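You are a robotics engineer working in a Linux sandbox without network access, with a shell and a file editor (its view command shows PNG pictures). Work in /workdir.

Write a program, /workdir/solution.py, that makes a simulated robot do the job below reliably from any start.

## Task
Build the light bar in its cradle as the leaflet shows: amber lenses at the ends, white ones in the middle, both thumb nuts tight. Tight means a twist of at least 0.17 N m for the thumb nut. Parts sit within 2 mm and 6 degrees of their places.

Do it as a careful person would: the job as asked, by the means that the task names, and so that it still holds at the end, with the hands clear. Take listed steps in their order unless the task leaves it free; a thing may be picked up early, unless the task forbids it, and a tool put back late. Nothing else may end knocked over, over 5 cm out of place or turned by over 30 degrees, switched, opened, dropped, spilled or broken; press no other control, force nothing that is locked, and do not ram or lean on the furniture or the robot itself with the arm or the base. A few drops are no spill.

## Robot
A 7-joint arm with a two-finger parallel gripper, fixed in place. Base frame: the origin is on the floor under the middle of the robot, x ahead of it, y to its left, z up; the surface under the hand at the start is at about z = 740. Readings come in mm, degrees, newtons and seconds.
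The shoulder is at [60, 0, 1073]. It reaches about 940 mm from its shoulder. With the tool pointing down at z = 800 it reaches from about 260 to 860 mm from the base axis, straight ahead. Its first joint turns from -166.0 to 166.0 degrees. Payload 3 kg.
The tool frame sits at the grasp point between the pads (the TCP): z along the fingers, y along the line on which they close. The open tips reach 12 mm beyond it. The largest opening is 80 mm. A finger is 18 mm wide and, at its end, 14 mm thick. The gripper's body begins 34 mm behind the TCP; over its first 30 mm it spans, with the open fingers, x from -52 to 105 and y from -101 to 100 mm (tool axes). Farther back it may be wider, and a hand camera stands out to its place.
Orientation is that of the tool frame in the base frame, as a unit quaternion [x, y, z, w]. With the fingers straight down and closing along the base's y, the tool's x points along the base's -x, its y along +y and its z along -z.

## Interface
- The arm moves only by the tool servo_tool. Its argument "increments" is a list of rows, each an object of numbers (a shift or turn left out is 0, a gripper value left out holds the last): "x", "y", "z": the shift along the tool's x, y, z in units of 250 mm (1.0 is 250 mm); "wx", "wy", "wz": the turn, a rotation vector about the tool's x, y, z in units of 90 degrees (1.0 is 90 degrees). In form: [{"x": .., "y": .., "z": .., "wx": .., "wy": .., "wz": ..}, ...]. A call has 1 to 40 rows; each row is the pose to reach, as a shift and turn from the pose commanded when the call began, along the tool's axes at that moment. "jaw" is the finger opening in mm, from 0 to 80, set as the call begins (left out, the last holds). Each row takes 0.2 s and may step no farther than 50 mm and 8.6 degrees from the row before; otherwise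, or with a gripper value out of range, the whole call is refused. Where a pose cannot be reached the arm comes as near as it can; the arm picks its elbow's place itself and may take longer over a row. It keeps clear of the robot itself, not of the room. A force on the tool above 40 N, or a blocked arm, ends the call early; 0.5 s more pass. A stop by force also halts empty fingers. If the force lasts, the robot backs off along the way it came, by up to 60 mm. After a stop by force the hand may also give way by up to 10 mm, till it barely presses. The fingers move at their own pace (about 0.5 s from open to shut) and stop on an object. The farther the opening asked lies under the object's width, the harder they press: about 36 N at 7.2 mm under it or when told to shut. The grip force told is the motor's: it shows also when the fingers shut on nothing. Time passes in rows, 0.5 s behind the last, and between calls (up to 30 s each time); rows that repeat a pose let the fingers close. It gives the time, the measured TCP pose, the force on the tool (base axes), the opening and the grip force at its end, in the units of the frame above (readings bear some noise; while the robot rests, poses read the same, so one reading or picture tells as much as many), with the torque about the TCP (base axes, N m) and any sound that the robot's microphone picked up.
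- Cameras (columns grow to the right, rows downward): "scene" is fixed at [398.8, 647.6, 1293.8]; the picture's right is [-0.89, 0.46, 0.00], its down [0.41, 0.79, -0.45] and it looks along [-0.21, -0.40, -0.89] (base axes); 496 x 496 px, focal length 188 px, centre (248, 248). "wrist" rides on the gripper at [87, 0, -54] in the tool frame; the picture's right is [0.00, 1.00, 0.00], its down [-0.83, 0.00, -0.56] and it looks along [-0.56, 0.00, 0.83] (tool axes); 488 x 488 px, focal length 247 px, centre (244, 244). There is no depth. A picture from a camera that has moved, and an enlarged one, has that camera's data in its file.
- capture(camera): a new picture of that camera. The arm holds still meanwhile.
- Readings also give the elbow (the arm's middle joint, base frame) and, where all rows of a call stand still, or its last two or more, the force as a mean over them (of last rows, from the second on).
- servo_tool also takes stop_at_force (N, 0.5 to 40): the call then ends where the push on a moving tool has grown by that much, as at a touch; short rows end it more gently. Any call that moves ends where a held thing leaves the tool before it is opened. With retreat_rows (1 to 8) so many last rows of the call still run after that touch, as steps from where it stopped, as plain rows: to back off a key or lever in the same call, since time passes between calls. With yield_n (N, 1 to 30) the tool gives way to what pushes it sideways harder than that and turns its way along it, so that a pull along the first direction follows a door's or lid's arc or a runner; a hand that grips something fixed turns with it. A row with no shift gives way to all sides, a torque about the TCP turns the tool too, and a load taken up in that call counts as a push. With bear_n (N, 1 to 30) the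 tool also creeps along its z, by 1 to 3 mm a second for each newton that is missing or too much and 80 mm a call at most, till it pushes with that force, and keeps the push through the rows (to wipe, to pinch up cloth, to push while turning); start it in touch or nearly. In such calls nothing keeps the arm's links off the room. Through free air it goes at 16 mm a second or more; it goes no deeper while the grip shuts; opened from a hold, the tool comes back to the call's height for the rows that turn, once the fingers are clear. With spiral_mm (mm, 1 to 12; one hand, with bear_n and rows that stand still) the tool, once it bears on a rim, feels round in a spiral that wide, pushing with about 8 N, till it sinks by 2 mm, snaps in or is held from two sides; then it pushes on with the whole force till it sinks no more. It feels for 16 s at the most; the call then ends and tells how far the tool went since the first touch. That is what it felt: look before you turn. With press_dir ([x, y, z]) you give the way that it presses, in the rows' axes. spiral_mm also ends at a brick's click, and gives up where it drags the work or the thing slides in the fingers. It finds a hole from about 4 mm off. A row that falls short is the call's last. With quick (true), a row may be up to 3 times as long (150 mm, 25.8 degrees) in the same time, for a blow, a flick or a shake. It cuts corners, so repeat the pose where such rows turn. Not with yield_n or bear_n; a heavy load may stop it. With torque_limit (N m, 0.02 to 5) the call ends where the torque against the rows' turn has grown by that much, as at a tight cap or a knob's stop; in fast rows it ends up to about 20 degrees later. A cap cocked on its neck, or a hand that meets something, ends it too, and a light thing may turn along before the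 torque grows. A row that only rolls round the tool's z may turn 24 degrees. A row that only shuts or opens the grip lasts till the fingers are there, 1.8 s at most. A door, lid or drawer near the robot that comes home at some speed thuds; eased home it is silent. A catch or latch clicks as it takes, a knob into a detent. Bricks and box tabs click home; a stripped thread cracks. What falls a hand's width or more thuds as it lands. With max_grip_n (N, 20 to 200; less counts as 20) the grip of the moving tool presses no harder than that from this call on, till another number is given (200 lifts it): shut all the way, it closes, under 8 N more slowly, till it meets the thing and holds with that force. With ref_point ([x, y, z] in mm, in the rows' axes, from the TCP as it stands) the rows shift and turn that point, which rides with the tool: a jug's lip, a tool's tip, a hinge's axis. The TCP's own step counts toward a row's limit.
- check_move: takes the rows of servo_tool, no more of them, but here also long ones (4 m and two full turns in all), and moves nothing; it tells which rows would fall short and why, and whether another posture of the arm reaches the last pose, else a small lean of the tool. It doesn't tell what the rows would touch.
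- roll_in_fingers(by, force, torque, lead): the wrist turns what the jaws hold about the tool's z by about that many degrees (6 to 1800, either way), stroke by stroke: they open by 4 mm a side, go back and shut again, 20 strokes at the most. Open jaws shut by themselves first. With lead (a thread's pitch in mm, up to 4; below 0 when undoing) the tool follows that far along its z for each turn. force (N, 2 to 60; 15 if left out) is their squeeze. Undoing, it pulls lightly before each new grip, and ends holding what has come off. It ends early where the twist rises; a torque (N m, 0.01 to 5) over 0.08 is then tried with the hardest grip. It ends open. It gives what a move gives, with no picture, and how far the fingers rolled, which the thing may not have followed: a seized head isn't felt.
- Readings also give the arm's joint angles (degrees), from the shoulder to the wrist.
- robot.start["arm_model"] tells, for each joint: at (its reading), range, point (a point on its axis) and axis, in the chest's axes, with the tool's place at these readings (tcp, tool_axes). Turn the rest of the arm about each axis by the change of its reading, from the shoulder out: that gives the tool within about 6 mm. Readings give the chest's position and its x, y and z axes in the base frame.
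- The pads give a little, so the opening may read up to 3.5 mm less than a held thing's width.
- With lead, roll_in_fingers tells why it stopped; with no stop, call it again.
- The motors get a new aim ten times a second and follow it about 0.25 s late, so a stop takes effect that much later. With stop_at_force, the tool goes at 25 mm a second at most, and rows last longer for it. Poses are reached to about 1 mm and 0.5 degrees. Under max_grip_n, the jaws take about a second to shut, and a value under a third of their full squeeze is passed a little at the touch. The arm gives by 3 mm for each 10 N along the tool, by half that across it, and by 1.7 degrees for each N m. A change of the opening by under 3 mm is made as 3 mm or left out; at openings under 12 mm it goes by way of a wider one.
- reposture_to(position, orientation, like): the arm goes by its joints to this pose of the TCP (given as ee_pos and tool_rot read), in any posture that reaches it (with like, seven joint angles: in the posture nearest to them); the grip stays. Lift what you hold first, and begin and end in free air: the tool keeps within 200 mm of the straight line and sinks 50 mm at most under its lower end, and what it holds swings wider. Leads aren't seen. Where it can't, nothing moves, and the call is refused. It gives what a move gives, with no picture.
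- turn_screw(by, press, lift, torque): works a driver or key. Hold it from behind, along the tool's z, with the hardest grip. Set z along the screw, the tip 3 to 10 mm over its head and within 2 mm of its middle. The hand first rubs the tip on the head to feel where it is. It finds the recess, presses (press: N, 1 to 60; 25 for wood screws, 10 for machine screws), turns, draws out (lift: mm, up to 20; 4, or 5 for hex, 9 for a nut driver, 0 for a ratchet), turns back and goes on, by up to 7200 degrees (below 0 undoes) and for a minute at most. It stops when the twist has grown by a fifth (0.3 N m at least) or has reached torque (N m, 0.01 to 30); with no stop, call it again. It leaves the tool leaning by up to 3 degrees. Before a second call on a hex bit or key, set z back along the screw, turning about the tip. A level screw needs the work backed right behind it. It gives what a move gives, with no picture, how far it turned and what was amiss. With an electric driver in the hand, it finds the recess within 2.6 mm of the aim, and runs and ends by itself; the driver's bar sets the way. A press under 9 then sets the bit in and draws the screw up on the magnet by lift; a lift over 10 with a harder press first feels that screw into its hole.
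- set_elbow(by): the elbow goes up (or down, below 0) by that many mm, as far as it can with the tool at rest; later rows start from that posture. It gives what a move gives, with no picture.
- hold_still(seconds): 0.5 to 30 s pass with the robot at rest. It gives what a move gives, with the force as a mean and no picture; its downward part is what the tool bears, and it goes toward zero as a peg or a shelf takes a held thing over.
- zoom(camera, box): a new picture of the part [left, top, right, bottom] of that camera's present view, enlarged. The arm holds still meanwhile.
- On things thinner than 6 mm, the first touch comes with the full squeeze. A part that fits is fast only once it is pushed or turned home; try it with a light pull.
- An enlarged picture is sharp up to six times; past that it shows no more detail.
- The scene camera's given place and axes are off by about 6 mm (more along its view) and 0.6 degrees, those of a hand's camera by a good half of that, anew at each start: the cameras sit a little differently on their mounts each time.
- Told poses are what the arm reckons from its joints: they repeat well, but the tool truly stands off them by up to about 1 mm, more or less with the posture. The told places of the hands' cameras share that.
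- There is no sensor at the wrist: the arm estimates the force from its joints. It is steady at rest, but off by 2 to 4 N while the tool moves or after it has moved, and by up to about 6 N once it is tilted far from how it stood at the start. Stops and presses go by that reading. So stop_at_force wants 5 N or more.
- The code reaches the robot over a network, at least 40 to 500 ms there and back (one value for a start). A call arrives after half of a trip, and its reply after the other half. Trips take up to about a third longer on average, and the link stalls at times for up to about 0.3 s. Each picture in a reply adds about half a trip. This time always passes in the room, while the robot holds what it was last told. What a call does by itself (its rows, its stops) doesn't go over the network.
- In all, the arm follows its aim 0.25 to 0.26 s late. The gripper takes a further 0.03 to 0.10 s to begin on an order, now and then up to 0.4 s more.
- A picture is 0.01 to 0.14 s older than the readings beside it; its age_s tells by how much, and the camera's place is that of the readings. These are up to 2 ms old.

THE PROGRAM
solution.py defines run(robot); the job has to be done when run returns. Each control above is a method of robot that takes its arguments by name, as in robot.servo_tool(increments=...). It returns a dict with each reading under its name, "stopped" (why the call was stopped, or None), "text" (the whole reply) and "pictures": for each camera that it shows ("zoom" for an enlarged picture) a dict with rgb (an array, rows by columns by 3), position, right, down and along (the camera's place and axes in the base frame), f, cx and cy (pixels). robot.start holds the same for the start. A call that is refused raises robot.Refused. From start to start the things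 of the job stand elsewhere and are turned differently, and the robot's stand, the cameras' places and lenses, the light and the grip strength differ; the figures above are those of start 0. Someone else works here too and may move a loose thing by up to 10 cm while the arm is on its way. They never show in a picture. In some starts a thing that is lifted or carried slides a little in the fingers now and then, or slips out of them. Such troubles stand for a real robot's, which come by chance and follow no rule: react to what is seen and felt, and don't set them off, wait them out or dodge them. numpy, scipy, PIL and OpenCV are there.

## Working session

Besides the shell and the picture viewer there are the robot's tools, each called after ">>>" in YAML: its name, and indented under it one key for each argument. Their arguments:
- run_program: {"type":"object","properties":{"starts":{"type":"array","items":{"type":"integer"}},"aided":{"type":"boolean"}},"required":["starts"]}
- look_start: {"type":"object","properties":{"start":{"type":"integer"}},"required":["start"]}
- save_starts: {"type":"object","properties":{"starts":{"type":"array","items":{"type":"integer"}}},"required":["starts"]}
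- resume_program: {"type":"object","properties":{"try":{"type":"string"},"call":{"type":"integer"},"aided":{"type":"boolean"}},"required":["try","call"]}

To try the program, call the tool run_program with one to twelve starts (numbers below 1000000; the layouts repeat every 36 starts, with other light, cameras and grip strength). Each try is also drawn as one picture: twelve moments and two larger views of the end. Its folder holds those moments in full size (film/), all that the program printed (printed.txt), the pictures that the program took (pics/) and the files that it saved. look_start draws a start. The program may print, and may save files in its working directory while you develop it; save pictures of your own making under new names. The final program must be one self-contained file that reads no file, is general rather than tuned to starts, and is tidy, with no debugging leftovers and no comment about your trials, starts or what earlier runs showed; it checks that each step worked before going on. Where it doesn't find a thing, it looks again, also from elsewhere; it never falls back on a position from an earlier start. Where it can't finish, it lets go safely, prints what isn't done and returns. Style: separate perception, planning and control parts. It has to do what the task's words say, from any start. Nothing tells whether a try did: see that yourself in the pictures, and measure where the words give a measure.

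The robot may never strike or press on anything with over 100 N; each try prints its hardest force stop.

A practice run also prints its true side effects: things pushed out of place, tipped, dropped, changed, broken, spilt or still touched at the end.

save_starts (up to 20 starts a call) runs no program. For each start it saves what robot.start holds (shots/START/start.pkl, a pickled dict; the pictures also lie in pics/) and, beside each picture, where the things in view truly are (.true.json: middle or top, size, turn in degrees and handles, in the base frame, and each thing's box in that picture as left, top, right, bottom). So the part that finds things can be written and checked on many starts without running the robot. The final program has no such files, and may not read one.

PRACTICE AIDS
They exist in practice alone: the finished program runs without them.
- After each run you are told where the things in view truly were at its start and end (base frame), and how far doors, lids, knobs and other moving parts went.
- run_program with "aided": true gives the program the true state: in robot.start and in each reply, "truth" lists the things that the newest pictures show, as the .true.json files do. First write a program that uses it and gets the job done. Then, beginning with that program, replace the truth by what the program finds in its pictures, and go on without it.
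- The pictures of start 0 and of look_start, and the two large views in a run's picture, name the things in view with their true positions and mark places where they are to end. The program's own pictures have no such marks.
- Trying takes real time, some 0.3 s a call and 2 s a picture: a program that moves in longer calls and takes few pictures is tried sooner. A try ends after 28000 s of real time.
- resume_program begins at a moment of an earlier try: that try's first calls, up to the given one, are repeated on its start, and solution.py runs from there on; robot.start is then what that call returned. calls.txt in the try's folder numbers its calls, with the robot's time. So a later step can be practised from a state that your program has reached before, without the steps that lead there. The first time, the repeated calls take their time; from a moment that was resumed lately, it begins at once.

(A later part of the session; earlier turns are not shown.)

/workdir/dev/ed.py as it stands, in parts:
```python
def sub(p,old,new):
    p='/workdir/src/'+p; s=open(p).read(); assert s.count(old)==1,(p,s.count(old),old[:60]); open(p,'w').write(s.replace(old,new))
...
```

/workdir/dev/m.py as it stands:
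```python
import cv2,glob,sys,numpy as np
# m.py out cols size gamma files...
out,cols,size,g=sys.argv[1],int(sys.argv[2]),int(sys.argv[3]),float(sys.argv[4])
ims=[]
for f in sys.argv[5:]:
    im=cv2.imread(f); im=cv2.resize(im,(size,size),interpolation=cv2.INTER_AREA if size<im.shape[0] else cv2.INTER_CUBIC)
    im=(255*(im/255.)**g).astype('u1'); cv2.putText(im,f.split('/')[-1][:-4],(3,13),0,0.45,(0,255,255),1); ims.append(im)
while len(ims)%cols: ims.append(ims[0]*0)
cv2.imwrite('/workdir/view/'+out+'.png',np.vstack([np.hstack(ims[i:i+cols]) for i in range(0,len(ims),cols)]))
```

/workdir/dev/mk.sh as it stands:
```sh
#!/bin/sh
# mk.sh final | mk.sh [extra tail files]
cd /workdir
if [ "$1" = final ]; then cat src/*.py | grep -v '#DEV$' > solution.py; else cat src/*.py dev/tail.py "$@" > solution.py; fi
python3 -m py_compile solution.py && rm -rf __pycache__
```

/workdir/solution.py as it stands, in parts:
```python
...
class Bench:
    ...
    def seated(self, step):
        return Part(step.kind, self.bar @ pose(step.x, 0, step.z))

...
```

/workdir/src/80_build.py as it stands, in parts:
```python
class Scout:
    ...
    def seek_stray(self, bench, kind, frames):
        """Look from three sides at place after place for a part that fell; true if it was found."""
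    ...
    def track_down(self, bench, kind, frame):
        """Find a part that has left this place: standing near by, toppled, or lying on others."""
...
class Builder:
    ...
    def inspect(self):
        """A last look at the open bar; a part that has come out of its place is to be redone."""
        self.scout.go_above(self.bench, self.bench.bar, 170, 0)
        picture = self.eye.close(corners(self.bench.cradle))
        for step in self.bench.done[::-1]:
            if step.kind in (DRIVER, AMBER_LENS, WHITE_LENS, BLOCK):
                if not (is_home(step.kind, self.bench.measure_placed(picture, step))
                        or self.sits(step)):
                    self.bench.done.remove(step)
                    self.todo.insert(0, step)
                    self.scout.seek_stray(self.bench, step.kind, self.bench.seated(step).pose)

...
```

```bash
cd /workdir && cat src/30_match.py src/35_find.py
```

```text
# ======================================================================================
# Perception
# ======================================================================================

TOLD_MOUNT = pose(86.65, 0, -52.75, pitch=-34.23) @ pose(yaw=90)
SURE = 0.75  # quality of a sighting, by edges and colours together, that leaves no doubt
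FAIR = 0.38  # least quality of a sighting
FAINT = 0.26  # least quality of a sighting that is kept for want of a better one
STANDING = (2, 2, 1, 0.3, 0.3, 2)  # doubt in the pose of a part that was seen on the table


class Picture:
    """A picture with its camera. For the wrist camera, mount is its true pose on the tool."""

    def __init__(self, data, mount=None, opening=None, table_tint=None):
        self.rgb = np.asarray(data["rgb"], np.float32)
        self.focal = data["f"]
        self.centre = np.array([data["cx"], data["cy"]]) - 0.5
        self.camera = pose(*data["position"])
        axes = np.c_[data["right"], data["down"], data["along"]]
        self.camera[:3, :3] = Rotation.from_matrix(axes).as_matrix()
        self.screen = np.zeros((0, 4, 3))
        self.data, self.opening, self.table_tint = dict(data, rgb=self.rgb), opening, table_tint
        if mount is not None:
            self.tool = self.camera @ inverse(TOLD_MOUNT)
            self.screen = transform(self.tool, hand_shape(opening).faces)
            self.camera = self.tool @ mount

    @property
    def eye(self):
        return self.camera[:3, 3]

    def project(self, points):
        local = (points - self.eye) @ self.camera[:3, :3]
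        return self.centre + self.focal * local[..., :2] / np.maximum(local[..., 2:], 1e-3)

    def ray(self, pixel):
        return unit(self.camera[:3, :3] @ np.r_[pixel - self.centre, self.focal])

    def shows(self, points, faces=()):
        """Which points are inside the picture and hidden by neither the hand nor the faces."""
        pixels = self.project(points)
        inside = ((pixels > 2) & (pixels < np.array(self.rgb.shape[1::-1]) - 3)).all(1)
        return inside & ~hidden(points, self.eye, np.concatenate([self.screen, *faces]))

    def sample(self, pixels, image=None):
        image = self.rgb if image is None else image
        flat = pixels.reshape(-1, pixels.shape[-2], 2).astype(np.float32)
        values = cv2.remap(image, flat, None, cv2.INTER_LINEAR, borderMode=cv2.BORDER_REPLICATE)
        return values.reshape(pixels.shape[:-1] + image.shape[2:])

    @property
    def colours(self):
        return colour_maps(self)


@dataclass
class Match:
    """A fitted pose, the share of the visible edge pieces that were found, and its certainty."""
    pose: np.ndarray
    support: float = 0.0
    pieces: int = 0
    information: np.ndarray = field(default_factory=lambda: np.zeros((6, 6)))
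    seen: bool = False

    @property
    def evidence(self):
        return max(self.support - 0.25, 0) * self.pieces


def scan_edges(picture, ends, normals, reach):
    """For each piece and each offset across it: the nearest edge's offset and its clearness."""
    offsets = np.arange(-reach, reach + 1.0)
    along = ends[:, :1] + np.linspace(0, 1, 16)[:, None] * (ends[:, 1:] - ends[:, :1])
    profiles = picture.sample(along[:, :, None] + offsets[:, None] * normals[:, None, None]).mean(1)
    slope = np.linalg.norm(ndimage.gaussian_filter1d(profiles, 0.9, axis=1, order=1), axis=2)
    before, after = np.roll(slope, 1, axis=1), np.roll(slope, -1, axis=1)
    noise = np.clip(3.5 * np.percentile(slope, 25), 0.8, 2.5)
    peaks = (slope > before) & (slope >= after) & (slope > noise)
    peaks &= slope > 0.3 * ndimage.maximum_filter1d(slope, 7, axis=1)
    peaks[:, [0, -1]] = False
    places = offsets + 0.5 * (before - after) / np.minimum(before - 2 * slope + after, -1e-6)
    nearest = ndimage.distance_transform_edt(~peaks, (1e4, 1), False, True)[1]
    clearness = peaks * slope ** 2 / (slope ** 2 + 2 * noise ** 2)
    return np.take_along_axis(places, nearest, 1), np.take_along_axis(clearness, nearest, 1)


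def match_once(picture, shape, start, prior, spread, scatter, faces):
    """Slide the projected edges onto those of the picture, from many starts near this pose."""
    edges = shape.edges_from(transform(inverse(start), picture.eye))
    placed = transform(start, edges)
    seen = picture.shows(placed.reshape(-1, 3), [transform(start, shape.faces), *faces])
    ends = picture.project(placed)
    keep = seen.reshape(-1, 2).all(1) & (np.linalg.norm(ends[:, 1] - ends[:, 0], axis=1) > 0.7)
    if keep.sum() < 6:
        return Match(start)
    edges, ends = edges[keep], ends[keep]
    normals = unit(ends[:, 1] - ends[:, 0]) @ np.array([[0, 1], [-1, 0]])
    nudged = [picture.project(transform(start @ pose(*step), edges)) for step in 0.01 * np.eye(6)]
    jacobian = 100 * np.einsum("pnk,nk->np", (np.array(nudged) - ends).mean(2), normals)
    reach = int(np.clip(2.5 * scatter * np.linalg.norm(jacobian * spread, axis=1).max(), 3, 70)) + 5
    places, clearness = scan_edges(picture, ends, normals, reach)

    rows, pull, stiffness = np.arange(len(edges)), twist(inverse(start) @ prior), 1 / spread ** 2
    steps = np.random.default_rng(0).normal(size=(250 if scatter else 1, 6)) * spread * scatter
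    steps[0] = 0
    for width in 4, 3, 2, 1.5, 1, 1, 0.8, 0.8:
        shifts = steps @ jacobian.T
        columns = np.clip(np.rint(shifts).astype(int) + reach, 0, 2 * reach)
        found = places[rows, columns]
        weights = clearness[rows, columns] * np.exp(-0.5 * ((found - shifts) / width) ** 2)
        information = (weights[:, None] * jacobian.T) @ jacobian
        wanted = (weights * found) @ jacobian + stiffness * pull
        steps = np.linalg.solve(information + np.diag(stiffness), wanted[..., None])[..., 0]
    best = np.argmax(weights.sum(1) - 0.3 * ((steps - pull) ** 2) @ stiffness)
    support = weights[best].mean()
    return Match(start @ pose(*steps[best]), support, len(edges), information[best],
                 support > shape.least and len(edges) >= 10)


def match(picture, shape, guess, spread, faces=()):
    """Fit a shape to a picture. Spread is the doubt in the guess, along and about its axes."""
    result = Match(guess)
    for scatter in 1.0, 0.4, 0.0:
        result = match_once(picture, shape, result.pose, guess, np.array(spread, float),
                            scatter, faces)
    return result


def match_widely(picture, shape, guess, spread, faces=()):
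    """Like match, for a guess that may be far off. It takes clearly more evidence to leave it."""
    spread = np.array(spread, float)
    offsets = np.random.default_rng(0).normal(size=(12, 6)) * spread
    offsets[0] = 0
    far = max((match(picture, shape, guess @ pose(*offset), spread / 2, faces)
               for offset in offsets), key=lambda fit: fit.evidence)
    far, near = (match(picture, shape, start, spread / 4, faces) for start in (far.pose, guess))
    alike = (abs(twist(inverse(near.pose) @ far.pose)) < spread / 3).all()
    return far if far.evidence > (1.0 if alike else 1.25) * near.evidence else near


def tints(rgb):
    """Brightness, blueness and redness on a log scale, where light and cast are mere offsets."""
    return np.log(rgb + 4) @ np.float32([[1 / 3, -0.5, 1], [1 / 3, -0.5, -1], [1 / 3, 1, 0]])


def ramp(values, none, full):
    return np.clip((values - none) / (full - none), 0, 1)


def blur(image, sigma):
    return cv2.GaussianBlur(image, (0, 0), sigma)


@lru_cache(maxsize=2)
def colour_maps(picture):
    """How well each pixel suits each colour name, judged against the table around it."""
    values = tints(blur(picture.rgb, 0.8))
    reference = np.median(values, (0, 1)) if picture.table_tint is None else picture.table_tint
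    light, blue, red = np.moveaxis(values - np.float32(reference), 2, 0)
    scale = picture.focal / (picture.eye[2] - TABLE_Z)
    table = ramp(np.hypot(blue, red), 0.06, 0.03) + 1e-4
    light = light - blur(table * light, 30 * scale) / blur(table, 30 * scale)
    neutral = ramp(blue, 0.04, 0.09) * ramp(blue, 0.45, 0.3) * ramp(red, 0.04, 0.01)
    amber = ramp(red + 0.29 * blue, -0.02, 0.03)
    plain = ramp(np.hypot(blue, red), 0.12, 0.06)
    return {"plain": plain, "odd": 1 - plain * ramp(abs(light), 0.35, 0.2),
            "dull": ramp(abs(blue), 0.4, 0.25), "dim": ramp(light, 0.28, 0.12),
            "neutral": neutral, "white": neutral * ramp(light, 0.05, 0.2),
            "grey": neutral * ramp(light, 0.3, 0.15) * ramp(light, -0.6, -0.45),
            "black": ramp(light, -0.2, -0.45), "blue": ramp(blue, 0.3, 0.5),
            "yellow": ramp(blue, -0.12, -0.3) * (1 - amber), "amber": ramp(red, 0.05, 0.12) * amber,
            "ridge": ramp(light - blur(light, 4 * scale), 0.0, 0.08)}


def patch_masks(kind, points):
    """Which of the points (in the part's frame) belong to each of its colours."""
    masks = {}
    for colour, x, y, half_x, half_y in kind.patches:
        inside = (abs(points[..., 0] - x) <= half_x) & (abs(points[..., 1] - y) <= half_y)
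        masks = {name: mask & ~inside for name, mask in masks.items()}
        if colour:
            masks[colour] = masks.get(colour, False) | inside
    return masks


def level_grid(low, high, cell, z):
    xs, ys = (np.arange(start, end + cell / 2, cell) for start, end in zip(low, high))
    return np.stack(np.broadcast_arrays(xs, ys[:, None], z), -1)


def colour_score(picture, kind, frame, faces=()):
    """How well the colours on a part's top suit it, from 0 to 1."""
    half = np.array(kind.size[:2]) / 2 + 20
    points = level_grid(-half, half, 3.0 if kind.long else 1.5, kind.size[2]).reshape(-1, 3)
    shares = []
    for colour, mask in patch_masks(kind, points).items():
        placed = transform(frame, points[mask])
        placed = placed[picture.shows(placed, faces)]
        if len(placed):
            shares.append(picture.sample(picture.project(placed), picture.colours[colour]).mean())
    return float(np.prod(shares) ** (1 / len(shares))) if shares else 0.0


def likely_poses(picture, kind, extent, faces):
    """Poses on the table where the colours suit this kind, best first."""
    middle = picture.eye[:2]
    coarse = level_grid(middle - extent, middle + extent, 10.0, TABLE_Z + kind.size[2])
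    seen = picture.shows(coarse.reshape(-1, 3), faces).reshape(coarse.shape[:2])
    if not seen.any():
        return []
    cell = 4.0 if kind.long else 2.0
    grid = level_grid(coarse[seen].min(0)[:2], coarse[seen].max(0)[:2], cell, coarse[0, 0, 2])
    columns, rows = np.moveaxis(np.rint((grid - coarse[0, 0])[..., :2] / 10).astype(int), 2, 0)
    pixels = picture.project(grid)
    layers = {patch[0]: picture.sample(pixels, picture.colours[patch[0]]) * seen[rows, columns]
              for patch in kind.patches if patch[0]}
    half = np.ceil((kind.radius + 20) / cell) * cell * np.ones(2)
    window = level_grid(-half, half, cell, 0.0)
    yaws = np.arange(0, kind.symmetry, np.degrees(3 * cell / kind.radius) * 0.7)
    scores = np.ones((len(yaws), *grid.shape[:2]), np.float32)
    for score, yaw in zip(scores, yaws):
        for colour, mask in patch_masks(kind, window @ rotation([0, 0, yaw])).items():
            score *= cv2.filter2D(layers[colour], -1, np.float32(mask / mask.sum()),
                                  borderType=cv2.BORDER_CONSTANT)
    best = blur(scores.max(0), 1.0) + 0.01 * blur(scores.max(0), 6.0)
    peaks = np.argwhere((best == ndimage.maximum_filter(best, 13)) & (best > 0.5 ** len(layers)))
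    peaks = sorted(map(tuple, peaks), key=lambda peak: -best[peak])[:10]
    return [pose(*grid[peak][:2], TABLE_Z, yaw=yaws[scores[(..., *peak)].argmax()]) for peak in peaks]


@dataclass(eq=False)
class Part:
    """A thing as it was last seen; quality is how sure that sighting was."""
    kind: Kind
    pose: np.ndarray
    quality: float = 0.0

    @property
    def astray(self):
        """Whether it does anything else than stand on the table."""
        return lean(self.pose) > 4 or self.pose[2, 3] > TABLE_Z + 4.5

    @property
    def stance(self):
        """The number of the side that is down."""
        return int(np.argmax([self.pose[2] @ side[:, 2] for side in self.kind.sides]))

    @property
    def floor(self):
        """The level frame on the table under it."""
        lowest = self.pose @ self.kind.sides[self.stance]
        return pose(*lowest[:2, 3], TABLE_Z, yaw=heading(lowest))

    def levelled(self):
        return Part(self.kind, self.floor @ inverse(self.kind.sides[self.stance]), self.quality)


def corners(part, margin=0.0):
    """The corners of the box around a part."""
    half_x, half_y, _ = np.array(part.kind.size) / 2 + margin
    rings = ring(half_x, half_y, 0), ring(half_x, half_y, part.kind.size[2])
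    return transform(part.pose, ring_corners(rings).reshape(-1, 3))


def faces_of(parts):
    return [transform(part.pose, part.kind.shape.faces) for part in parts]


def overlap(first, second):
    """Whether either part's middle lies on the other's footprint."""
    return any((abs((inverse(one.floor) @ other.floor)[:2, 3])
                < np.array(one.kind.size[:2]) / 2 + 8).all()
               for one, other in ((first, second), (second, first)))


def fit_standing(picture, kind, guess, spread, faces=()):
    """Fit a part near a guess, also trying the poses in which it would look much the same."""
    fit = match(picture, kind.shape, guess, spread, faces)
    if fit.support < 0.3:
        return fit
    others = [guess @ pose(yaw=90)] if kind is MODULE else []
    others += [fit.pose @ pose(x) for x in range(-60, 61, 12) if kind.long and x]
    return max([fit, *(match(picture, kind.shape, other, spread, faces) for other in others)],
               key=lambda found: found.support * found.pieces / (found.pieces + 10))


@cache
def surface_points(kind):
    """Points all over a kind's faces."""
    spacing = 12.0 if kind.size[0] > 400 else 5.0
    clouds = []
    for a, b, c, d in kind.shape.faces:
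        u, v = (np.linspace(0, 1, int(np.linalg.norm(side) / spacing) + 2)[:, None]
                for side in (b - a, d - a))
        near, far = a + u * (b - a), d + u * (c - d)
        clouds.append((near + v[:, None] * (far - near)).reshape(-1, 3))
    points = np.concatenate(clouds)
    return points[np.unique(np.rint(points / 2.5), axis=0, return_index=True)[1]]


def right_colour(picture, kind, frame, faces=()):
    """Whether what shows of a part has the hue of its kind; a module's top has a yellow LED."""
    points = transform(frame, surface_points(kind))
    points = points[picture.shows(points, [transform(frame, kind.shape.faces), *faces])]
    if len(points) < 10:
        return False
    shares = {hue: picture.sample(picture.project(points), picture.colours[hue]).mean()
              for hue in ("amber", "yellow", "blue")} | {"": 0.3}
    if kind is MODULE and unit(picture.eye - frame[:3, 3]) @ frame[:3, 2] > 0.6:
        return 0.03 < shares["yellow"] < shares[""]
    return max(shares, key=shares.get) == kind.hue


def sighting(picture, kind, fit, faces=()):
    """A fitted part with its quality. Flawless colours make up for faint edges."""
    colours = colour_score(picture, kind, fit.pose, faces)
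    return Part(kind, fit.pose, colours * (fit.support + 0.2 * ramp(colours, 0.92, 0.97)))


def find(picture, kind, faces=(), extent=400.0):
    """All things in a picture that may be of this kind and stand on the table."""
    spread = (8, 6, 1.5, 0.3, 0.3, 2) if kind.long else (3, 3, 1, 0.3, 0.3, 6)
    fits = [fit_standing(picture, kind, guess, spread, faces)
            for guess in likely_poses(picture, kind, extent, faces)]
    return [sighting(picture, kind, fit, faces)
            for fit in fits if fit.pieces >= (50 if kind.long else 15)]


def find_leaflet(pictures, cradle):
    """The pose behind the cradle at which the leaflet's outline is brighter inside than outside."""
    edges = LEAFLET.shape.edges
    rim, facing = edges.mean(1), rotation([60, 0, 0])[:, 2]
    inward = np.cross(facing, unit(edges[:, 1] - edges[:, 0]))
    best = cradle @ pose(y=230)
    for cell, count in (7.0, 21), (2.0, 6), (0.7, 4):
        shifts = level_grid(np.full(2, -cell * count), np.full(2, cell * count), cell, 0.0)
        shifts, options = shifts.reshape(-1, 1, 3), []
        for yaw in np.arange(-count, count + 1) * cell / 7:
            frame, scores = best @ pose(yaw=yaw), 0.0
            for picture in pictures:
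                inner, outer = (picture.project(transform(frame, rim + depth * inward + shifts))
                                for depth in (2 + cell / 2, -2 - cell / 2))
                contrast = np.log((picture.sample(inner) + 4) / (picture.sample(outer) + 4))
                in_view = (abs(inner - picture.centre) < picture.centre).all(2)
                scores += (in_view * (ramp(contrast.min(2), 0.05, 0.25) - 0.35)).sum(1)
            options.append((scores.max(), frame @ pose(*shifts[scores.argmax(), 0])))
        score, best = max(options, key=lambda option: option[0])
    note('leaflet', twist(inverse(cradle) @ best), score)  #DEV
    return Part(LEAFLET, best, score)
```

```bash
cd /workdir && cat dev/ed.py dev/st.py dev/pv.py; cat dev/t24.py | head -30
```

```text
def sub(p,old,new):
    p='/workdir/src/'+p; s=open(p).read(); assert s.count(old)==1,(p,s.count(old),old[:60]); open(p,'w').write(s.replace(old,new))
def span(p,a,b,new):
    p='/workdir/src/'+p; s=open(p).read(); i=s.index(a); j=s.index(b,i) if b else len(s); open(p,'w').write(s[:i]+new+s[j:])
import sys,re,numpy as np,collections
np.set_printoptions(precision=1,suppress=True,linewidth=200,sign=' ')
D=collections.defaultdict(list)
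for d in sys.argv[1:]:
    k=None; n=0
    for l in open(d+'/log.txt'):
        l=l.split('] ',1)[1]
        if l.startswith('=='): k=re.match(r'== (.*?) (at|t|real) ',l).group(1)[:8]; n=0
        m=re.match(r'(look|held|seated|placed|base) \[(.*?)\] ?(.*)',l)
        if m:
            t=m.group(1)
            if t=='held': n+=1; t+=str(min(n,3))
            if n<=2 or t=='placed': D[t,k].append(np.r_[np.fromstring(m.group(2),sep=' '),(list(map(float,m.group(3).split()))+[0,0])[:2]])
for (t,k),v in sorted(D.items()):
    v=np.array(v); print(f'{t:7}{k:9}{len(v):3} med',np.median(v[:,:6],0),'max',abs(v[:,:6]).max(0),'q',(100*np.r_[np.sort(v[:,6])[:3],np.median(v[:,6])]).astype(int),'n',int(v[:,7].min()))
# pv.py size run:pN ...
import sys,glob,subprocess
fs=[]
for a in sys.argv[3:]:
    r,n=a.split(':'); r=r.replace('_','_start'); L=sorted(glob.glob(f'/workdir/runs/{r}/pics/*.png'),key=lambda f:(int(f.split('/')[-1].split('_')[0]),f))
    fs+=[L[int(k)+1] for k in n.split(',')]
subprocess.run(['python3','/workdir/dev/m.py','a',sys.argv[1],sys.argv[2],'0.8']+fs)
from lib import *
import resource
m=lambda t: print(t,resource.getrusage(0).ru_maxrss//1024,'MB',round(time.process_time(),1))
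m('import'); c,W,H,C=survey('/workdir/runs/017_start0'); m('pics'); B=Bench(c['cradle'],leaflet_steps())
find(W[0],CRADLE,extent=900.); m('cradle')
B.scenery.append(find_leaflet(W,c['cradle'])); m('leaflet'); B.spot(W,H); m('spot')
print({k:v.dtype for k,v in W[0].colours.items()})
[grasp_options(k) for k in LOOSE_KINDS]; m('opts')
```

```bash
cd /workdir/dev && cat > /tmp/e.py <<'E'
from ed import *
sub('80_build.py',"self.scout.seek_stray(self.bench, step.kind, self.bench.seated(step).pose)","self.scout.track_down(self.bench, step.kind, self.bench.seated(step).pose)")
E
PYTHONPATH=. python3 /tmp/e.py && ./mk.sh && python3 t24.py && ./mk.sh dev/nonut.py dev/drop.py && tail -3 ../solution.py; free -m; df -h /workdir | tail -1
```

```text
import 92 MB 0.6
pics 143 MB 0.8
cradle 182 MB 2.6
leaflet 182 MB 6.1
spot 218 MB 39.2
{'plain': dtype('float32'), 'odd': dtype('float32'), 'dull': dtype('float32'), 'dim': dtype('float32'), 'neutral': dtype('float32'), 'white': dtype('float32'), 'grey': dtype('float32'), 'black': dtype('float32'), 'blue': dtype('float32'), 'yellow': dtype('float32'), 'amber': dtype('float32'), 'ridge': dtype('float32')}
opts 225 MB 43.6
    _carry(b,goal)
Builder.carry=carry
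PDROP=0.4; DMAX=60; SKIP=[0,3,6,9,12,14]
               total        used        free      shared  buff/cache   available
Mem:            3984         360        3244          13         620        3623
Swap:              0           0           0
/dev/vda        252G  4.3G   77G   6% /
```

>>> run_program:
  starts: [0,1,2,3,4,5,6,7,8,9,10,11]
  aided: true

```text
start 0: the program ran to its end; ended at 714 s after 191 calls; force stops 0; side effects: none; picture: runs/026_start0/film.png
truly, at the start (base frame, mm): finned heat sink middle [213.0, 392.0, 776.0], turned -39.0 degrees; driver block middle [608.0, 154.0, 753.0], turned -63.0 degrees; square led module middle [158.0, 674.0, 747.0], turned 142.0 degrees; square reflector middle [-10.0, 623.0, 748.0], turned 84.0 degrees; amber lens middle [455.0, 143.0, 746.0], turned -39.0 degrees; square led module middle [95.0, 592.0, 747.0], turned 55.0 degrees; square reflector middle [88.0, 722.0, 748.0], turned 125.0 degrees; white lens middle [531.0, 63.0, 746.0], turned 96.0 degrees; square led module middle [250.0, 795.0, 747.0], turned 16.0 degrees; square reflector middle [47.0, 671.0, 748.0], turned 118.0 degrees; white lens middle [508.0, 197.0, 746.0], turned -77.0 degrees; square led module middle [60.0, 523.0, 747.0], turned -152.0 degrees; square reflector middle [103.0, 838.0, 748.0], turned -53.0 degrees; amber lens middle [710.0, 275.0, 746.0], turned 18.0 degrees; window cover middle [358.0, 585.0, 759.0], turned 133.0 degrees; end block middle [514.0, 423.0, 758.0], turned 106.0 degrees
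truly, at the end (base frame, mm): finned heat sink middle [230.0, 392.0, 759.0], turned -42.0 degrees; driver block middle [608.0, 154.0, 753.0], turned -63.0 degrees; square led module middle [158.0, 674.0, 747.0], turned 142.0 degrees; square reflector middle [-10.0, 623.0, 748.0], turned 84.0 degrees; amber lens middle [455.0, 143.0, 746.0], turned -39.0 degrees; square led module middle [95.0, 592.0, 747.0], turned 55.0 degrees; square reflector middle [88.0, 722.0, 748.0], turned 125.0 degrees; white lens middle [531.0, 63.0, 746.0], turned 96.0 degrees; square led module middle [250.0, 795.0, 747.0], turned 16.0 degrees; square reflector middle [47.0, 671.0, 748.0], turned 118.0 degrees; white lens middle [508.0, 197.0, 746.0], turned -77.0 degrees; square led module middle [60.0, 523.0, 747.0], turned -152.0 degrees; square reflector middle [103.0, 838.0, 748.0], turned -53.0 degrees; amber lens middle [710.0, 275.0, 746.0], turned 18.0 degrees; window cover middle [358.0, 585.0, 759.0], turned 133.0 degrees; end block middle [514.0, 423.0, 758.0], turned 106.0 degrees
heat sink: the part slipped out of the fingers
Stopped: no heat sink is to be found. Not done: heat sink, driver block, LED module at -97 mm, LED module at -45 mm, LED module at +45 mm, LED module at +97 mm, reflector at -97 mm, reflector at -45 mm, reflector at +45 mm, reflector at +97 mm, amber lens at -97 mm, white lens at -45 mm, white lens at +45 mm, amber lens at +97 mm, end block at -137 mm, end block at +137 mm, window cover, thumb nut at -137 mm, thumb nut at +137 mm.

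start 1: the program ran to its end; ended at 1080 s after 480 calls; force stops 0; side effects: none; picture: runs/026_start1/film.png
truly, at the start (base frame, mm): finned heat sink middle [233.0, 385.0, 776.0], turned -32.0 degrees; driver block middle [401.0, 247.0, 753.0], turned 26.0 degrees; square led module middle [57.0, 550.0, 747.0], turned 43.0 degrees; square reflector middle [227.0, 839.0, 748.0], turned -91.0 degrees; amber lens middle [544.0, 201.0, 746.0], turned -151.0 degrees; square led module middle [160.0, 646.0, 747.0], turned -59.0 degrees; square reflector middle [50.0, 644.0, 748.0], turned 82.0 degrees; white lens middle [486.0, 157.0, 746.0], turned 48.0 degrees; square led module middle [-8.0, 587.0, 747.0], turned -71.0 degrees; square reflector middle [-19.0, 698.0, 748.0], turned -87.0 degrees; white lens middle [559.0, 118.0, 746.0], turned 40.0 degrees; square led module middle [99.0, 770.0, 747.0], turned 180.0 degrees; square reflector middle [237.0, 702.0, 748.0], turned -127.0 degrees; amber lens middle [639.0, 239.0, 746.0], turned 148.0 degrees; window cover middle [431.0, 564.0, 759.0], turned -48.0 degrees; end block middle [356.0, 531.0, 758.0], turned -122.0 degrees
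truly, at the end (base frame, mm): finned heat sink middle [327.0, 468.0, 782.0], turned -45.0 degrees; amber lens middle [258.0, 538.0, 798.0], turned 45.0 degrees; white lens middle [295.0, 500.0, 798.0], turned 135.0 degrees; white lens middle [359.0, 436.0, 790.0], turned -135.0 degrees; square reflector middle [425.0, 492.0, 748.0], turned -42.0 degrees; amber lens middle [396.0, 400.0, 798.0], turned 134.0 degrees; window cover middle [327.0, 468.0, 790.0], turned 135.0 degrees; thumb nut middle [423.0, 371.0, 820.0], turned -127.0 degrees; thumb nut middle [230.0, 565.0, 820.0], turned 128.0 degrees; leaflet middle [535.0, 687.0, 873.0], turned -42.0 degrees
reflector at -45 mm: the fingers did not close on the part
reflector at -45 mm: the part slipped out of the fingers
reflector at +45 mm: the part slipped out of the fingers
reflector at +97 mm: the part slipped out of the fingers
white lens at -45 mm: the part slipped out of the fingers
white lens at +45 mm: the part slipped out of the fingers
The light bar is built and both thumb nuts are tight.

start 2: the program ran to its end; ended at 840 s after 348 calls; force stops 0; side effects: none; picture: runs/026_start2/film.png
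truly, at the start (base frame, mm): finned heat sink middle [332.0, 56.0, 776.0], turned -87.0 degrees; driver block middle [442.0, -225.0, 753.0], turned 0.0 degrees; square led module middle [346.0, 265.0, 747.0], turned 56.0 degrees; square reflector middle [365.0, 384.0, 748.0], turned 110.0 degrees; amber lens middle [394.0, -371.0, 746.0], turned -44.0 degrees; square led module middle [361.0, 467.0, 747.0], turned 111.0 degrees; square reflector middle [628.0, 473.0, 748.0], turned -143.0 degrees; white lens middle [309.0, -350.0, 746.0], turned -108.0 degrees; square led module middle [462.0, 460.0, 747.0], turned -28.0 degrees; square reflector middle [443.0, 340.0, 748.0], turned -166.0 degrees; white lens middle [473.0, -337.0, 746.0], turned 133.0 degrees; square led module middle [529.0, 354.0, 747.0], turned 46.0 degrees; square reflector middle [711.0, 348.0, 748.0], turned -106.0 degrees; amber lens middle [616.0, -394.0, 746.0], turned 124.0 degrees; window cover middle [585.0, 75.0, 759.0], turned 86.0 degrees; end block middle [595.0, -225.0, 758.0], turned -5.0 degrees
truly, at the end (base frame, mm): finned heat sink middle [462.0, 50.0, 782.0], turned -90.0 degrees; amber lens middle [462.0, 147.0, 798.0], turned 180.0 degrees; white lens middle [463.0, 5.0, 798.0], turned -180.0 degrees; white lens middle [462.0, 95.0, 798.0], turned 180.0 degrees; amber lens middle [462.0, -47.0, 798.0], turned -90.0 degrees; window cover middle [462.0, 50.0, 790.0], turned -90.0 degrees; end block middle [462.0, 188.0, 788.0], turned 90.0 degrees; thumb nut middle [462.0, 187.0, 820.0], turned 116.0 degrees; thumb nut middle [462.0, -87.0, 820.0], turned 1.0 degrees; leaflet middle [784.0, 10.0, 873.0], turned -94.0 degrees
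reflector at -97 mm: the part slipped out of the fingers
reflector at +97 mm: the part slipped out of the fingers
amber lens at +97 mm: the part slipped out of the fingers
The light bar is built and both thumb nuts are tight.

start 3: the program ran to its end; ended at 1132 s after 430 calls; force stops 0; side effects: none; picture: runs/026_start3/film.png
truly, at the start (base frame, mm): finned heat sink middle [299.0, 248.0, 776.0], turned 128.0 degrees; driver block middle [509.0, 180.0, 753.0], turned 128.0 degrees; square led module middle [116.0, 461.0, 747.0], turned -139.0 degrees; square reflector middle [178.0, 511.0, 748.0], turned 159.0 degrees; amber lens middle [598.0, 146.0, 746.0], turned -20.0 degrees; square led module middle [191.0, 415.0, 747.0], turned -132.0 degrees; square reflector middle [320.0, 723.0, 748.0], turned 95.0 degrees; white lens middle [459.0, 37.0, 746.0], turned -114.0 degrees; square led module middle [56.0, 629.0, 747.0], turned 72.0 degrees; square reflector middle [251.0, 615.0, 748.0], turned 8.0 degrees; white lens middle [687.0, 203.0, 746.0], turned -166.0 degrees; square led module middle [-11.0, 524.0, 747.0], turned -131.0 degrees; square reflector middle [177.0, 793.0, 748.0], turned -115.0 degrees; amber lens middle [798.0, 302.0, 746.0], turned -7.0 degrees; window cover middle [452.0, 459.0, 759.0], turned -40.0 degrees; end block middle [689.0, 53.0, 758.0], turned -32.0 degrees
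truly, at the end (base frame, mm): finned heat sink middle [362.0, 362.0, 782.0], turned 135.0 degrees; driver block middle [362.0, 362.0, 783.0], turned -45.0 degrees; square reflector middle [293.0, 431.0, 788.0], turned -46.0 degrees; amber lens middle [293.0, 431.0, 798.0], turned -136.0 degrees; white lens middle [394.0, 330.0, 798.0], turned 135.0 degrees; white lens middle [330.0, 394.0, 798.0], turned -135.0 degrees; square led module middle [293.0, 431.0, 777.0], turned -45.0 degrees; amber lens middle [430.0, 294.0, 798.0], turned -45.0 degrees; window cover middle [453.0, 459.0, 759.0], turned -40.0 degrees; end block middle [283.0, 419.0, 816.0], turned -138.0 degrees; end block middle [185.0, 540.0, 758.0], turned 0.0 degrees; thumb nut middle [566.0, 272.0, 746.0], turned 113.0 degrees; thumb nut middle [614.0, 244.0, 746.0], turned 120.0 degrees; blue plug middle [-24.0, 809.0, 747.0], turned -45.0 degrees; blue patch lead middle [-133.0, 744.0, 743.0]; leaflet middle [619.0, 570.0, 873.0], turned -50.0 degrees
reflector at +97 mm: the part slipped out of the fingers
white lens at -45 mm: the part slipped out of the fingers
amber lens at +97 mm: the part slipped out of the fingers
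end block at -137 mm: the part slipped out of the fingers
end block at -137 mm: the part slipped out of the fingers
end block at -137 mm: the part slipped out of the fingers
end block at -137 mm: the part is not seen in the fingers
Stopped: the end block at -137 mm could not be fitted. Not done: end block at -137 mm, end block at +137 mm, window cover, thumb nut at -137 mm, thumb nut at +137 mm.

start 4: the program ran to its end; ended at 517 s after 262 calls; force stops 0; side effects: none; picture: runs/026_start4/film.png
truly, at the start (base frame, mm): finned heat sink middle [261.0, 311.0, 776.0], turned -38.0 degrees; driver block middle [381.0, 165.0, 753.0], turned -47.0 degrees; square led module middle [82.0, 436.0, 747.0], turned -38.0 degrees; square reflector middle [29.0, 491.0, 748.0], turned -108.0 degrees; amber lens middle [589.0, 123.0, 746.0], turned -48.0 degrees; square led module middle [-24.0, 607.0, 747.0], turned -37.0 degrees; square reflector middle [101.0, 641.0, 748.0], turned 91.0 degrees; white lens middle [488.0, 154.0, 746.0], turned 139.0 degrees; square led module middle [319.0, 793.0, 747.0], turned 143.0 degrees; square reflector middle [229.0, 713.0, 748.0], turned -172.0 degrees; white lens middle [660.0, 230.0, 746.0], turned -113.0 degrees; square led module middle [189.0, 592.0, 747.0], turned 38.0 degrees; square reflector middle [116.0, 522.0, 748.0], turned -178.0 degrees; amber lens middle [763.0, 351.0, 746.0], turned 13.0 degrees; window cover middle [402.0, 532.0, 759.0], turned 124.0 degrees; end block middle [551.0, 385.0, 758.0], turned 63.0 degrees
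truly, at the end (base frame, mm): finned heat sink middle [362.0, 362.0, 782.0], turned -45.0 degrees; amber lens middle [293.0, 431.0, 798.0], turned 136.0 degrees; white lens middle [394.0, 330.0, 798.0], turned -45.0 degrees; white lens middle [330.0, 394.0, 798.0], turned -45.0 degrees; amber lens middle [431.0, 294.0, 798.0], turned -135.0 degrees; window cover middle [362.0, 363.0, 790.0], turned -45.0 degrees; thumb nut middle [459.0, 266.0, 820.0], turned -37.0 degrees; thumb nut middle [265.0, 459.0, 820.0], turned -81.0 degrees; leaflet middle [578.0, 622.0, 873.0], turned -42.0 degrees
The light bar is built and both thumb nuts are tight.

start 5: the program ran to its end; ended at 1066 s after 480 calls; force stops 0; side effects: none; picture: runs/026_start5/film.png
truly, at the start (base frame, mm): finned heat sink middle [259.0, 319.0, 776.0], turned 137.0 degrees; driver block middle [477.0, 108.0, 753.0], turned 62.0 degrees; square led module middle [-3.0, 576.0, 747.0], turned 134.0 degrees; square reflector middle [62.0, 497.0, 748.0], turned -52.0 degrees; amber lens middle [585.0, 95.0, 746.0], turned -35.0 degrees; square led module middle [150.0, 683.0, 747.0], turned -156.0 degrees; square reflector middle [266.0, 621.0, 748.0], turned -2.0 degrees; white lens middle [519.0, 20.0, 746.0], turned 21.0 degrees; square led module middle [184.0, 575.0, 747.0], turned 159.0 degrees; square reflector middle [250.0, 777.0, 748.0], turned -128.0 degrees; white lens middle [647.0, 135.0, 746.0], turned -14.0 degrees; square led module middle [104.0, 778.0, 747.0], turned -109.0 degrees; square reflector middle [92.0, 613.0, 748.0], turned 16.0 degrees; amber lens middle [713.0, 225.0, 746.0], turned -161.0 degrees; window cover middle [427.0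, 487.0, 759.0], turned -46.0 degrees; end block middle [645.0, 312.0, 758.0], turned -113.0 degrees
truly, at the end (base frame, mm): finned heat sink middle [326.0, 398.0, 782.0], turned 135.0 degrees; amber lens middle [395.0, 330.0, 798.0], turned -45.0 degrees; white lens middle [358.0, 365.0, 798.0], turned -135.0 degrees; white lens middle [294.0, 429.0, 798.0], turned 46.0 degrees; amber lens middle [257.0, 467.0, 798.0], turned 48.0 degrees; window cover middle [327.0, 398.0, 790.0], turned -45.0 degrees; thumb nut middle [423.0, 301.0, 814.0], turned -135.0 degrees; thumb nut middle [230.0, 495.0, 820.0], turned 57.0 degrees; leaflet middle [577.0, 613.0, 873.0], turned -40.0 degrees
reflector at +45 mm: the fingers did not get down to the part
end block at -137 mm: the part slipped out of the fingers
window cover: the part slipped out of the fingers
thumb nut at +137 mm: the part slipped out of the fingers
thumb nut at +137 mm: the part slipped out of the fingers
The light bar is built and both thumb nuts are tight.

start 6: the program ran to its end; ended at 968 s after 486 calls; force stops 0; side effects: none; picture: runs/026_start6/film.png
truly, at the start (base frame, mm): finned heat sink middle [394.0, -70.0, 776.0], turned -138.0 degrees; driver block middle [58.0, -383.0, 753.0], turned -129.0 degrees; square led module middle [642.0, 102.0, 747.0], turned 159.0 degrees; square reflector middle [558.0, 89.0, 748.0], turned 141.0 degrees; amber lens middle [181.0, -322.0, 746.0], turned -102.0 degrees; square led module middle [688.0, 56.0, 747.0], turned -46.0 degrees; square reflector middle [663.0, 201.0, 748.0], turned 34.0 degrees; white lens middle [211.0, -469.0, 746.0], turned -85.0 degrees; square led module middle [751.0, 143.0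, 747.0], turned -123.0 degrees; square reflector middle [800.0, -112.0, 748.0], turned -143.0 degrees; white lens middle [400.0, -531.0, 746.0], turned 176.0 degrees; square led module middle [689.0, -130.0, 747.0], turned -61.0 degrees; square reflector middle [782.0, 64.0, 748.0], turned 84.0 degrees; amber lens middle [230.0, -556.0, 746.0], turned 158.0 degrees; window cover middle [531.0, -270.0, 759.0], turned 46.0 degrees; end block middle [209.0, -225.0, 758.0], turned 84.0 degrees
truly, at the end (base frame, mm): finned heat sink middle [468.0, -185.0, 782.0], turned -135.0 degrees; driver block middle [469.0, -186.0, 783.0], turned -135.0 degrees; square led module middle [537.0, -116.0, 777.0], turned 45.0 degrees; amber lens middle [181.0, -322.0, 746.0], turned -102.0 degrees; square led module middle [501.0, -153.0, 777.0], turned -135.0 degrees; white lens middle [211.0, -469.0, 746.0], turned -85.0 degrees; square led module middle [482.0, -85.0, 748.0], turned -68.0 degrees; white lens middle [400.0, -531.0, 746.0], turned 176.0 degrees; square led module middle [437.0, -217.0, 777.0], turned -135.0 degrees; amber lens middle [230.0, -556.0, 746.0], turned 158.0 degrees; window cover middle [531.0, -270.0, 759.0], turned 46.0 degrees; end block middle [209.0, -225.0, 758.0], turned 84.0 degrees; end block middle [279.0, -332.0, 758.0], turned 171.0 degrees; thumb nut middle [320.0, -406.0, 746.0], turned 30.0 degrees; thumb nut middle [428.0, -454.0, 746.0], turned -138.0 degrees; leaflet middle [702.0, -390.0, 873.0], turned -134.0 degrees
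heat sink: the part slipped out of the fingers
LED module at -97 mm: the part slipped out of the fingers
LED module at -45 mm: the part slipped out of the fingers
LED module at +97 mm: no LED module can be got at
LED module at +97 mm: no LED module can be got at
LED module at +97 mm: no LED module can be got at
LED module at +97 mm: no LED module can be got at
LED module at +97 mm: no LED module can be got at
LED module at +97 mm: no LED module can be got at
LED module at +97 mm: no LED module can be got at
LED module at +97 mm: no LED module can be got at
LED module at +97 mm: no LED module can be got at
LED module at +97 mm: no LED module can be got at
Stopped: the LED module at +97 mm could not be fitted. Not done: LED module at +97 mm, reflector at -97 mm, reflector at -45 mm, reflector at +45 mm, reflector at +97 mm, amber lens at -97 mm, white lens at -45 mm, white lens at +45 mm, amber lens at +97 mm, end block at -137 mm, end block at +137 mm, window cover, thumb nut at -137 mm, thumb nut at +137 mm.

start 7: the program ran to its end; ended at 1150 s after 672 calls; force stops 0; side effects: none; picture: runs/026_start7/film.png
truly, at the start (base frame, mm): finned heat sink middle [336.0, 228.0, 776.0], turned -44.0 degrees; driver block middle [558.0, -15.0, 753.0], turned 64.0 degrees; square led module middle [198.0, 391.0, 747.0], turned -58.0 degrees; square reflector middle [28.0, 535.0, 748.0], turned 121.0 degrees; amber lens middle [669.0, 95.0, 746.0], turned 84.0 degrees; square led module middle [88.0, 657.0, 747.0], turned 38.0 degrees; square reflector middle [213.0, 723.0, 748.0], turned 66.0 degrees; white lens middle [640.0, 23.0, 746.0], turned 26.0 degrees; square led module middle [303.0, 759.0, 747.0], turned -26.0 degrees;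 square reflector middle [126.0, 588.0, 748.0], turned 38.0 degrees; white lens middle [756.0, 265.0, 746.0], turned 32.0 degrees; square led module middle [272.0, 539.0, 747.0], turned 101.0 degrees; square reflector middle [109.0, 512.0, 748.0], turned -159.0 degrees; amber lens middle [782.0, 70.0, 746.0], turned -33.0 degrees; window cover middle [444.0, 484.0, 759.0], turned -46.0 degrees; end block middle [561.0, 166.0, 758.0], turned 129.0 degrees
truly, at the end (base frame, mm): finned heat sink middle [433.0, 362.0, 782.0], turned -45.0 degrees; driver block middle [432.0, 362.0, 783.0], turned 135.0 degrees; square led module middle [400.0, 394.0, 777.0], turned -45.0 degrees; square reflector middle [464.0, 330.0, 788.0], turned -135.0 degrees; amber lens middle [364.0, 431.0, 798.0], turned -43.0 degrees; square led module middle [364.0, 431.0, 777.0], turned -45.0 degrees; square reflector middle [400.0, 393.0, 788.0], turned 45.0 degrees; white lens middle [464.0, 330.0, 798.0], turned -136.0 degrees; square led module middle [502.0, 294.0, 777.0], turned -45.0 degrees; square reflector middle [502.0, 293.0, 788.0], turned -45.0 degrees; white lens middle [400.0, 393.0, 798.0], turned 45.0 degrees; square led module middle [464.0, 330.0, 777.0], turned 135.0 degrees; square reflector middle [364.0, 431.0, 788.0], turned -44.0 degrees; amber lens middle [502.0, 292.0, 798.0], turned -135.0 degrees; window cover middle [494.0, 481.0, 759.0], turned 148.0 degrees; end block middle [335.0, 458.0, 788.0], turned 134.0 degrees
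reflector at -97 mm: the part slipped out of the fingers
reflector at +97 mm: the part slipped out of the fingers
amber lens at +97 mm: the part slipped out of the fingers
amber lens at +97 mm: the part slipped out of the fingers
window cover: the part slipped out of the fingers
thumb nut at -137 mm: the part slipped out of the fingers
thumb nut at -137 mm: no thumb nut can be got at
thumb nut at -137 mm: no thumb nut can be got at
thumb nut at -137 mm: no thumb nut can be got at
thumb nut at -137 mm: no thumb nut can be got at
thumb nut at -137 mm: no thumb nut can be got at
thumb nut at -137 mm: no thumb nut can be got at
thumb nut at -137 mm: no thumb nut can be got at
thumb nut at -137 mm: no thumb nut can be got at
thumb nut at -137 mm: no thumb nut can be got at
Stopped: the thumb nut at -137 mm could not be fitted. Not done: thumb nut at -137 mm, thumb nut at +137 mm.

start 8: the program ran to its end; ended at 1135 s after 533 calls; force stops 0; side effects: none; picture: runs/026_start8/film.png
truly, at the start (base frame, mm): finned heat sink middle [302.0, -144.0, 776.0], turned -127.0 degrees; driver block middle [119.0, -453.0, 753.0], turned 31.0 degrees; square led module middle [501.0, 13.0, 747.0], turned -139.0 degrees; square reflector middle [523.0, 91.0, 748.0], turned -64.0 degrees; amber lens middle [125.0, -300.0, 746.0], turned 61.0 degrees; square led module middle [586.0, -24.0, 747.0], turned 64.0 degrees; square reflector middle [844.0, -248.0, 748.0], turned 59.0 degrees; white lens middle [55.0, -395.0, 746.0], turned 103.0 degrees; square led module middle [663.0, -61.0, 747.0], turned -143.0 degrees; square reflector middle [654.0, 180.0, 748.0], turned -48.0 degrees; white lens middle [248.0, -365.0, 746.0], turned 135.0 degrees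; square led module middle [715.0, 37.0, 747.0], turned -69.0 degrees; square reflector middle [745.0, -267.0, 748.0], turned -100.0 degrees; amber lens middle [373.0, -493.0, 746.0], turned 168.0 degrees; window cover middle [547.0, -277.0, 759.0], turned -147.0 degrees; end block middle [168.0, -419.0, 758.0], turned -115.0 degrees
truly, at the end (base frame, mm): finned heat sink middle [433.0, -221.0, 782.0], turned 45.0 degrees; amber lens middle [503.0, -151.0, 798.0], turned -44.0 degrees; white lens middle [401.0, -252.0, 798.0], turned 135.0 degrees; amber lens middle [365.0, -289.0, 798.0], turned 45.0 degrees; window cover middle [433.0, -221.0, 790.0], turned -135.0 degrees; thumb nut middle [336.0, -318.0, 820.0], turned -39.0 degrees; leaflet middle [586.0, -519.0, 873.0], turned -131.0 degrees
reflector at -97 mm: the part slipped out of the fingers
reflector at -45 mm: the part slipped out of the fingers
reflector at +45 mm: the part slipped out of the fingers
amber lens at -97 mm: the part slipped out of the fingers
white lens at +45 mm: the part slipped out of the fingers
end block at -137 mm: the part slipped out of the fingers
window cover: the part slipped out of the fingers
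thumb nut at -137 mm: the part slipped out of the fingers
thumb nut at -137 mm: the part slipped out of the fingers
The light bar is built and both thumb nuts are tight.

start 9: the program ran to its end; ended at 726 s after 394 calls; force stops 1, the hardest at 41 N; side effects: none; picture: runs/026_start9/film.png
truly, at the start (base frame, mm): finned heat sink middle [290.0, -157.0, 776.0], turned -130.0 degrees; driver block middle [54.0, -359.0, 753.0], turned -155.0 degrees; square led module middle [445.0, -32.0, 747.0], turned -164.0 degrees; square reflector middle [620.0, -76.0, 748.0], turned -123.0 degrees; amber lens middle [152.0, -461.0, 746.0], turned -112.0 degrees; square led module middle [591.0, 84.0, 747.0], turned 10.0 degrees; square reflector middle [652.0, -148.0, 748.0], turned 172.0 degrees; white lens middle [65.0, -483.0, 746.0], turned 73.0 degrees; square led module middle [520.0, 27.0, 747.0], turned -29.0 degrees; square reflector middle [745.0, 3.0, 748.0], turned 144.0 degrees; white lens middle [233.0, -571.0, 746.0], turned -177.0 degrees; square led module middle [439.0, -125.0, 747.0], turned -131.0 degrees; square reflector middle [738.0, -220.0, 748.0], turned 38.0 degrees; amber lens middle [220.0, -682.0, 746.0], turned 90.0 degrees; window cover middle [461.0, -335.0, 759.0], turned -132.0 degrees; end block middle [248.0, -432.0, 758.0], turned -68.0 degrees
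truly, at the end (base frame, mm): finned heat sink middle [397.0, -256.0, 782.0], turned -135.0 degrees; amber lens middle [329.0, -325.0, 798.0], turned -45.0 degrees; white lens middle [365.0, -289.0, 798.0], turned -135.0 degrees; window cover middle [398.0, -257.0, 790.0], turned 45.0 degrees; end block middle [300.0, -354.0, 788.0], turned -135.0 degrees; thumb nut middle [300.0, -353.0, 820.0], turned -21.0 degrees; leaflet middle [601.0, -470.0, 873.0], turned -134.0 degrees
driver block: the fingers did not close on the part
amber lens at -97 mm: the part slipped out of the fingers
white lens at +45 mm: the part slipped out of the fingers
thumb nut at -137 mm: the part slipped out of the fingers
thumb nut at +137 mm: the part slipped out of the fingers
The light bar is built and both thumb nuts are tight.

start 10: the program ran to its end; ended at 828 s after 390 calls; force stops 0; side effects: none; picture: runs/026_start10/film.png
truly, at the start (base frame, mm): finned heat sink middle [301.0, 183.0, 776.0], turned -90.0 degrees; driver block middle [410.0, -80.0, 753.0], turned -141.0 degrees; square led module middle [565.0, 389.0, 747.0], turned 8.0 degrees; square reflector middle [463.0, 426.0, 748.0], turned 115.0 degrees; amber lens middle [396.0, -188.0, 746.0], turned -65.0 degrees; square led module middle [380.0, 464.0, 747.0], turned 130.0 degrees; square reflector middle [724.0, 345.0, 748.0], turned 136.0 degrees; white lens middle [384.0, -257.0, 746.0], turned -9.0 degrees; square led module middle [547.0, 548.0, 747.0], turned -179.0 degrees; square reflector middle [304.0, 500.0, 748.0], turned 107.0 degrees; white lens middle [485.0, -215.0, 746.0], turned -67.0 degrees; square led module middle [377.0, 301.0, 747.0], turned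 -168.0 degrees; square reflector middle [477.0, 504.0, 748.0], turned 55.0 degrees; amber lens middle [589.0, -190.0, 746.0], turned 118.0 degrees; window cover middle [603.0, 141.0, 759.0], turned -93.0 degrees; end block middle [307.0, -100.0, 758.0], turned 82.0 degrees
truly, at the end (base frame, mm): finned heat sink middle [462.0, 150.0, 782.0], turned -90.0 degrees; amber lens middle [461.0, 53.0, 798.0], turned 0.0 degrees; white lens middle [462.0, 105.0, 798.0], turned 180.0 degrees; white lens middle [462.0, 196.0, 798.0], turned 0.0 degrees; amber lens middle [463.0, 248.0, 798.0], turned -90.0 degrees; window cover middle [463.0, 149.0, 790.0], turned 90.0 degrees; end block middle [463.0, 287.0, 788.0], turned -90.0 degrees; thumb nut middle [560.0, 324.0, 751.0], turned 180.0 degrees; leaflet middle [759.0, 77.0, 873.0], turned -90.0 degrees
amber lens at +97 mm: the part slipped out of the fingers
amber lens at +97 mm: the part slipped out of the fingers
thumb nut at -137 mm: the part slipped out of the fingers
Stopped: the thumb nut at -137 mm could not be fitted. Not done: thumb nut at -137 mm, thumb nut at +137 mm.

start 11: the program ran to its end; ended at 548 s after 269 calls; force stops 0; side effects: none; picture: runs/026_start11/film.png
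truly, at the start (base frame, mm): finned heat sink middle [388.0, 117.0, 776.0], turned 90.0 degrees; driver block middle [287.0, -100.0, 753.0], turned -136.0 degrees; square led module middle [418.0, 595.0, 747.0], turned -159.0 degrees; square reflector middle [293.0, 88.0, 748.0], turned 86.0 degrees; amber lens middle [427.0, -192.0, 746.0], turned 54.0 degrees; square led module middle [485.0, 478.0, 747.0], turned 134.0 degrees; square reflector middle [626.0, 447.0, 748.0], turned -68.0 degrees; white lens middle [320.0, -221.0, 746.0], turned -87.0 degrees; square led module middle [388.0, 425.0, 747.0], turned 1.0 degrees; square reflector middle [374.0, 344.0, 748.0], turned -68.0 degrees; white lens middle [545.0, -286.0, 746.0], turned 146.0 degrees; square led module middle [640.0, 546.0, 747.0], turned 122.0 degrees; square reflector middle [303.0, 355.0, 748.0], turned -7.0 degrees; amber lens middle [701.0, -146.0, 746.0], turned 96.0 degrees; window cover middle [604.0, 189.0, 759.0], turned -75.0 degrees; end block middle [503.0, -164.0, 758.0], turned -165.0 degrees
truly, at the end (base frame, mm): finned heat sink middle [462.0, 150.0, 782.0], turned 90.0 degrees; amber lens middle [462.0, 248.0, 798.0], turned -90.0 degrees; white lens middle [461.0, 195.0, 798.0], turned 0.0 degrees; white lens middle [462.0, 105.0, 798.0], turned 0.0 degrees; amber lens middle [461.0, 53.0, 798.0], turned 180.0 degrees; window cover middle [462.0, 150.0, 789.0], turned 90.0 degrees; end block middle [498.0, -162.0, 751.0], turned -176.0 degrees; thumb nut middle [462.0, 13.0, 820.0], turned 128.0 degrees; thumb nut middle [462.0, 287.0, 820.0], turned -120.0 degrees; leaflet middle [803.0, 144.0, 873.0], turned -95.0 degrees
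end block at -137 mm: the part slipped out of the fingers
end block at +137 mm: the part slipped out of the fingers
The light bar is built and both thumb nuts are tight.
```

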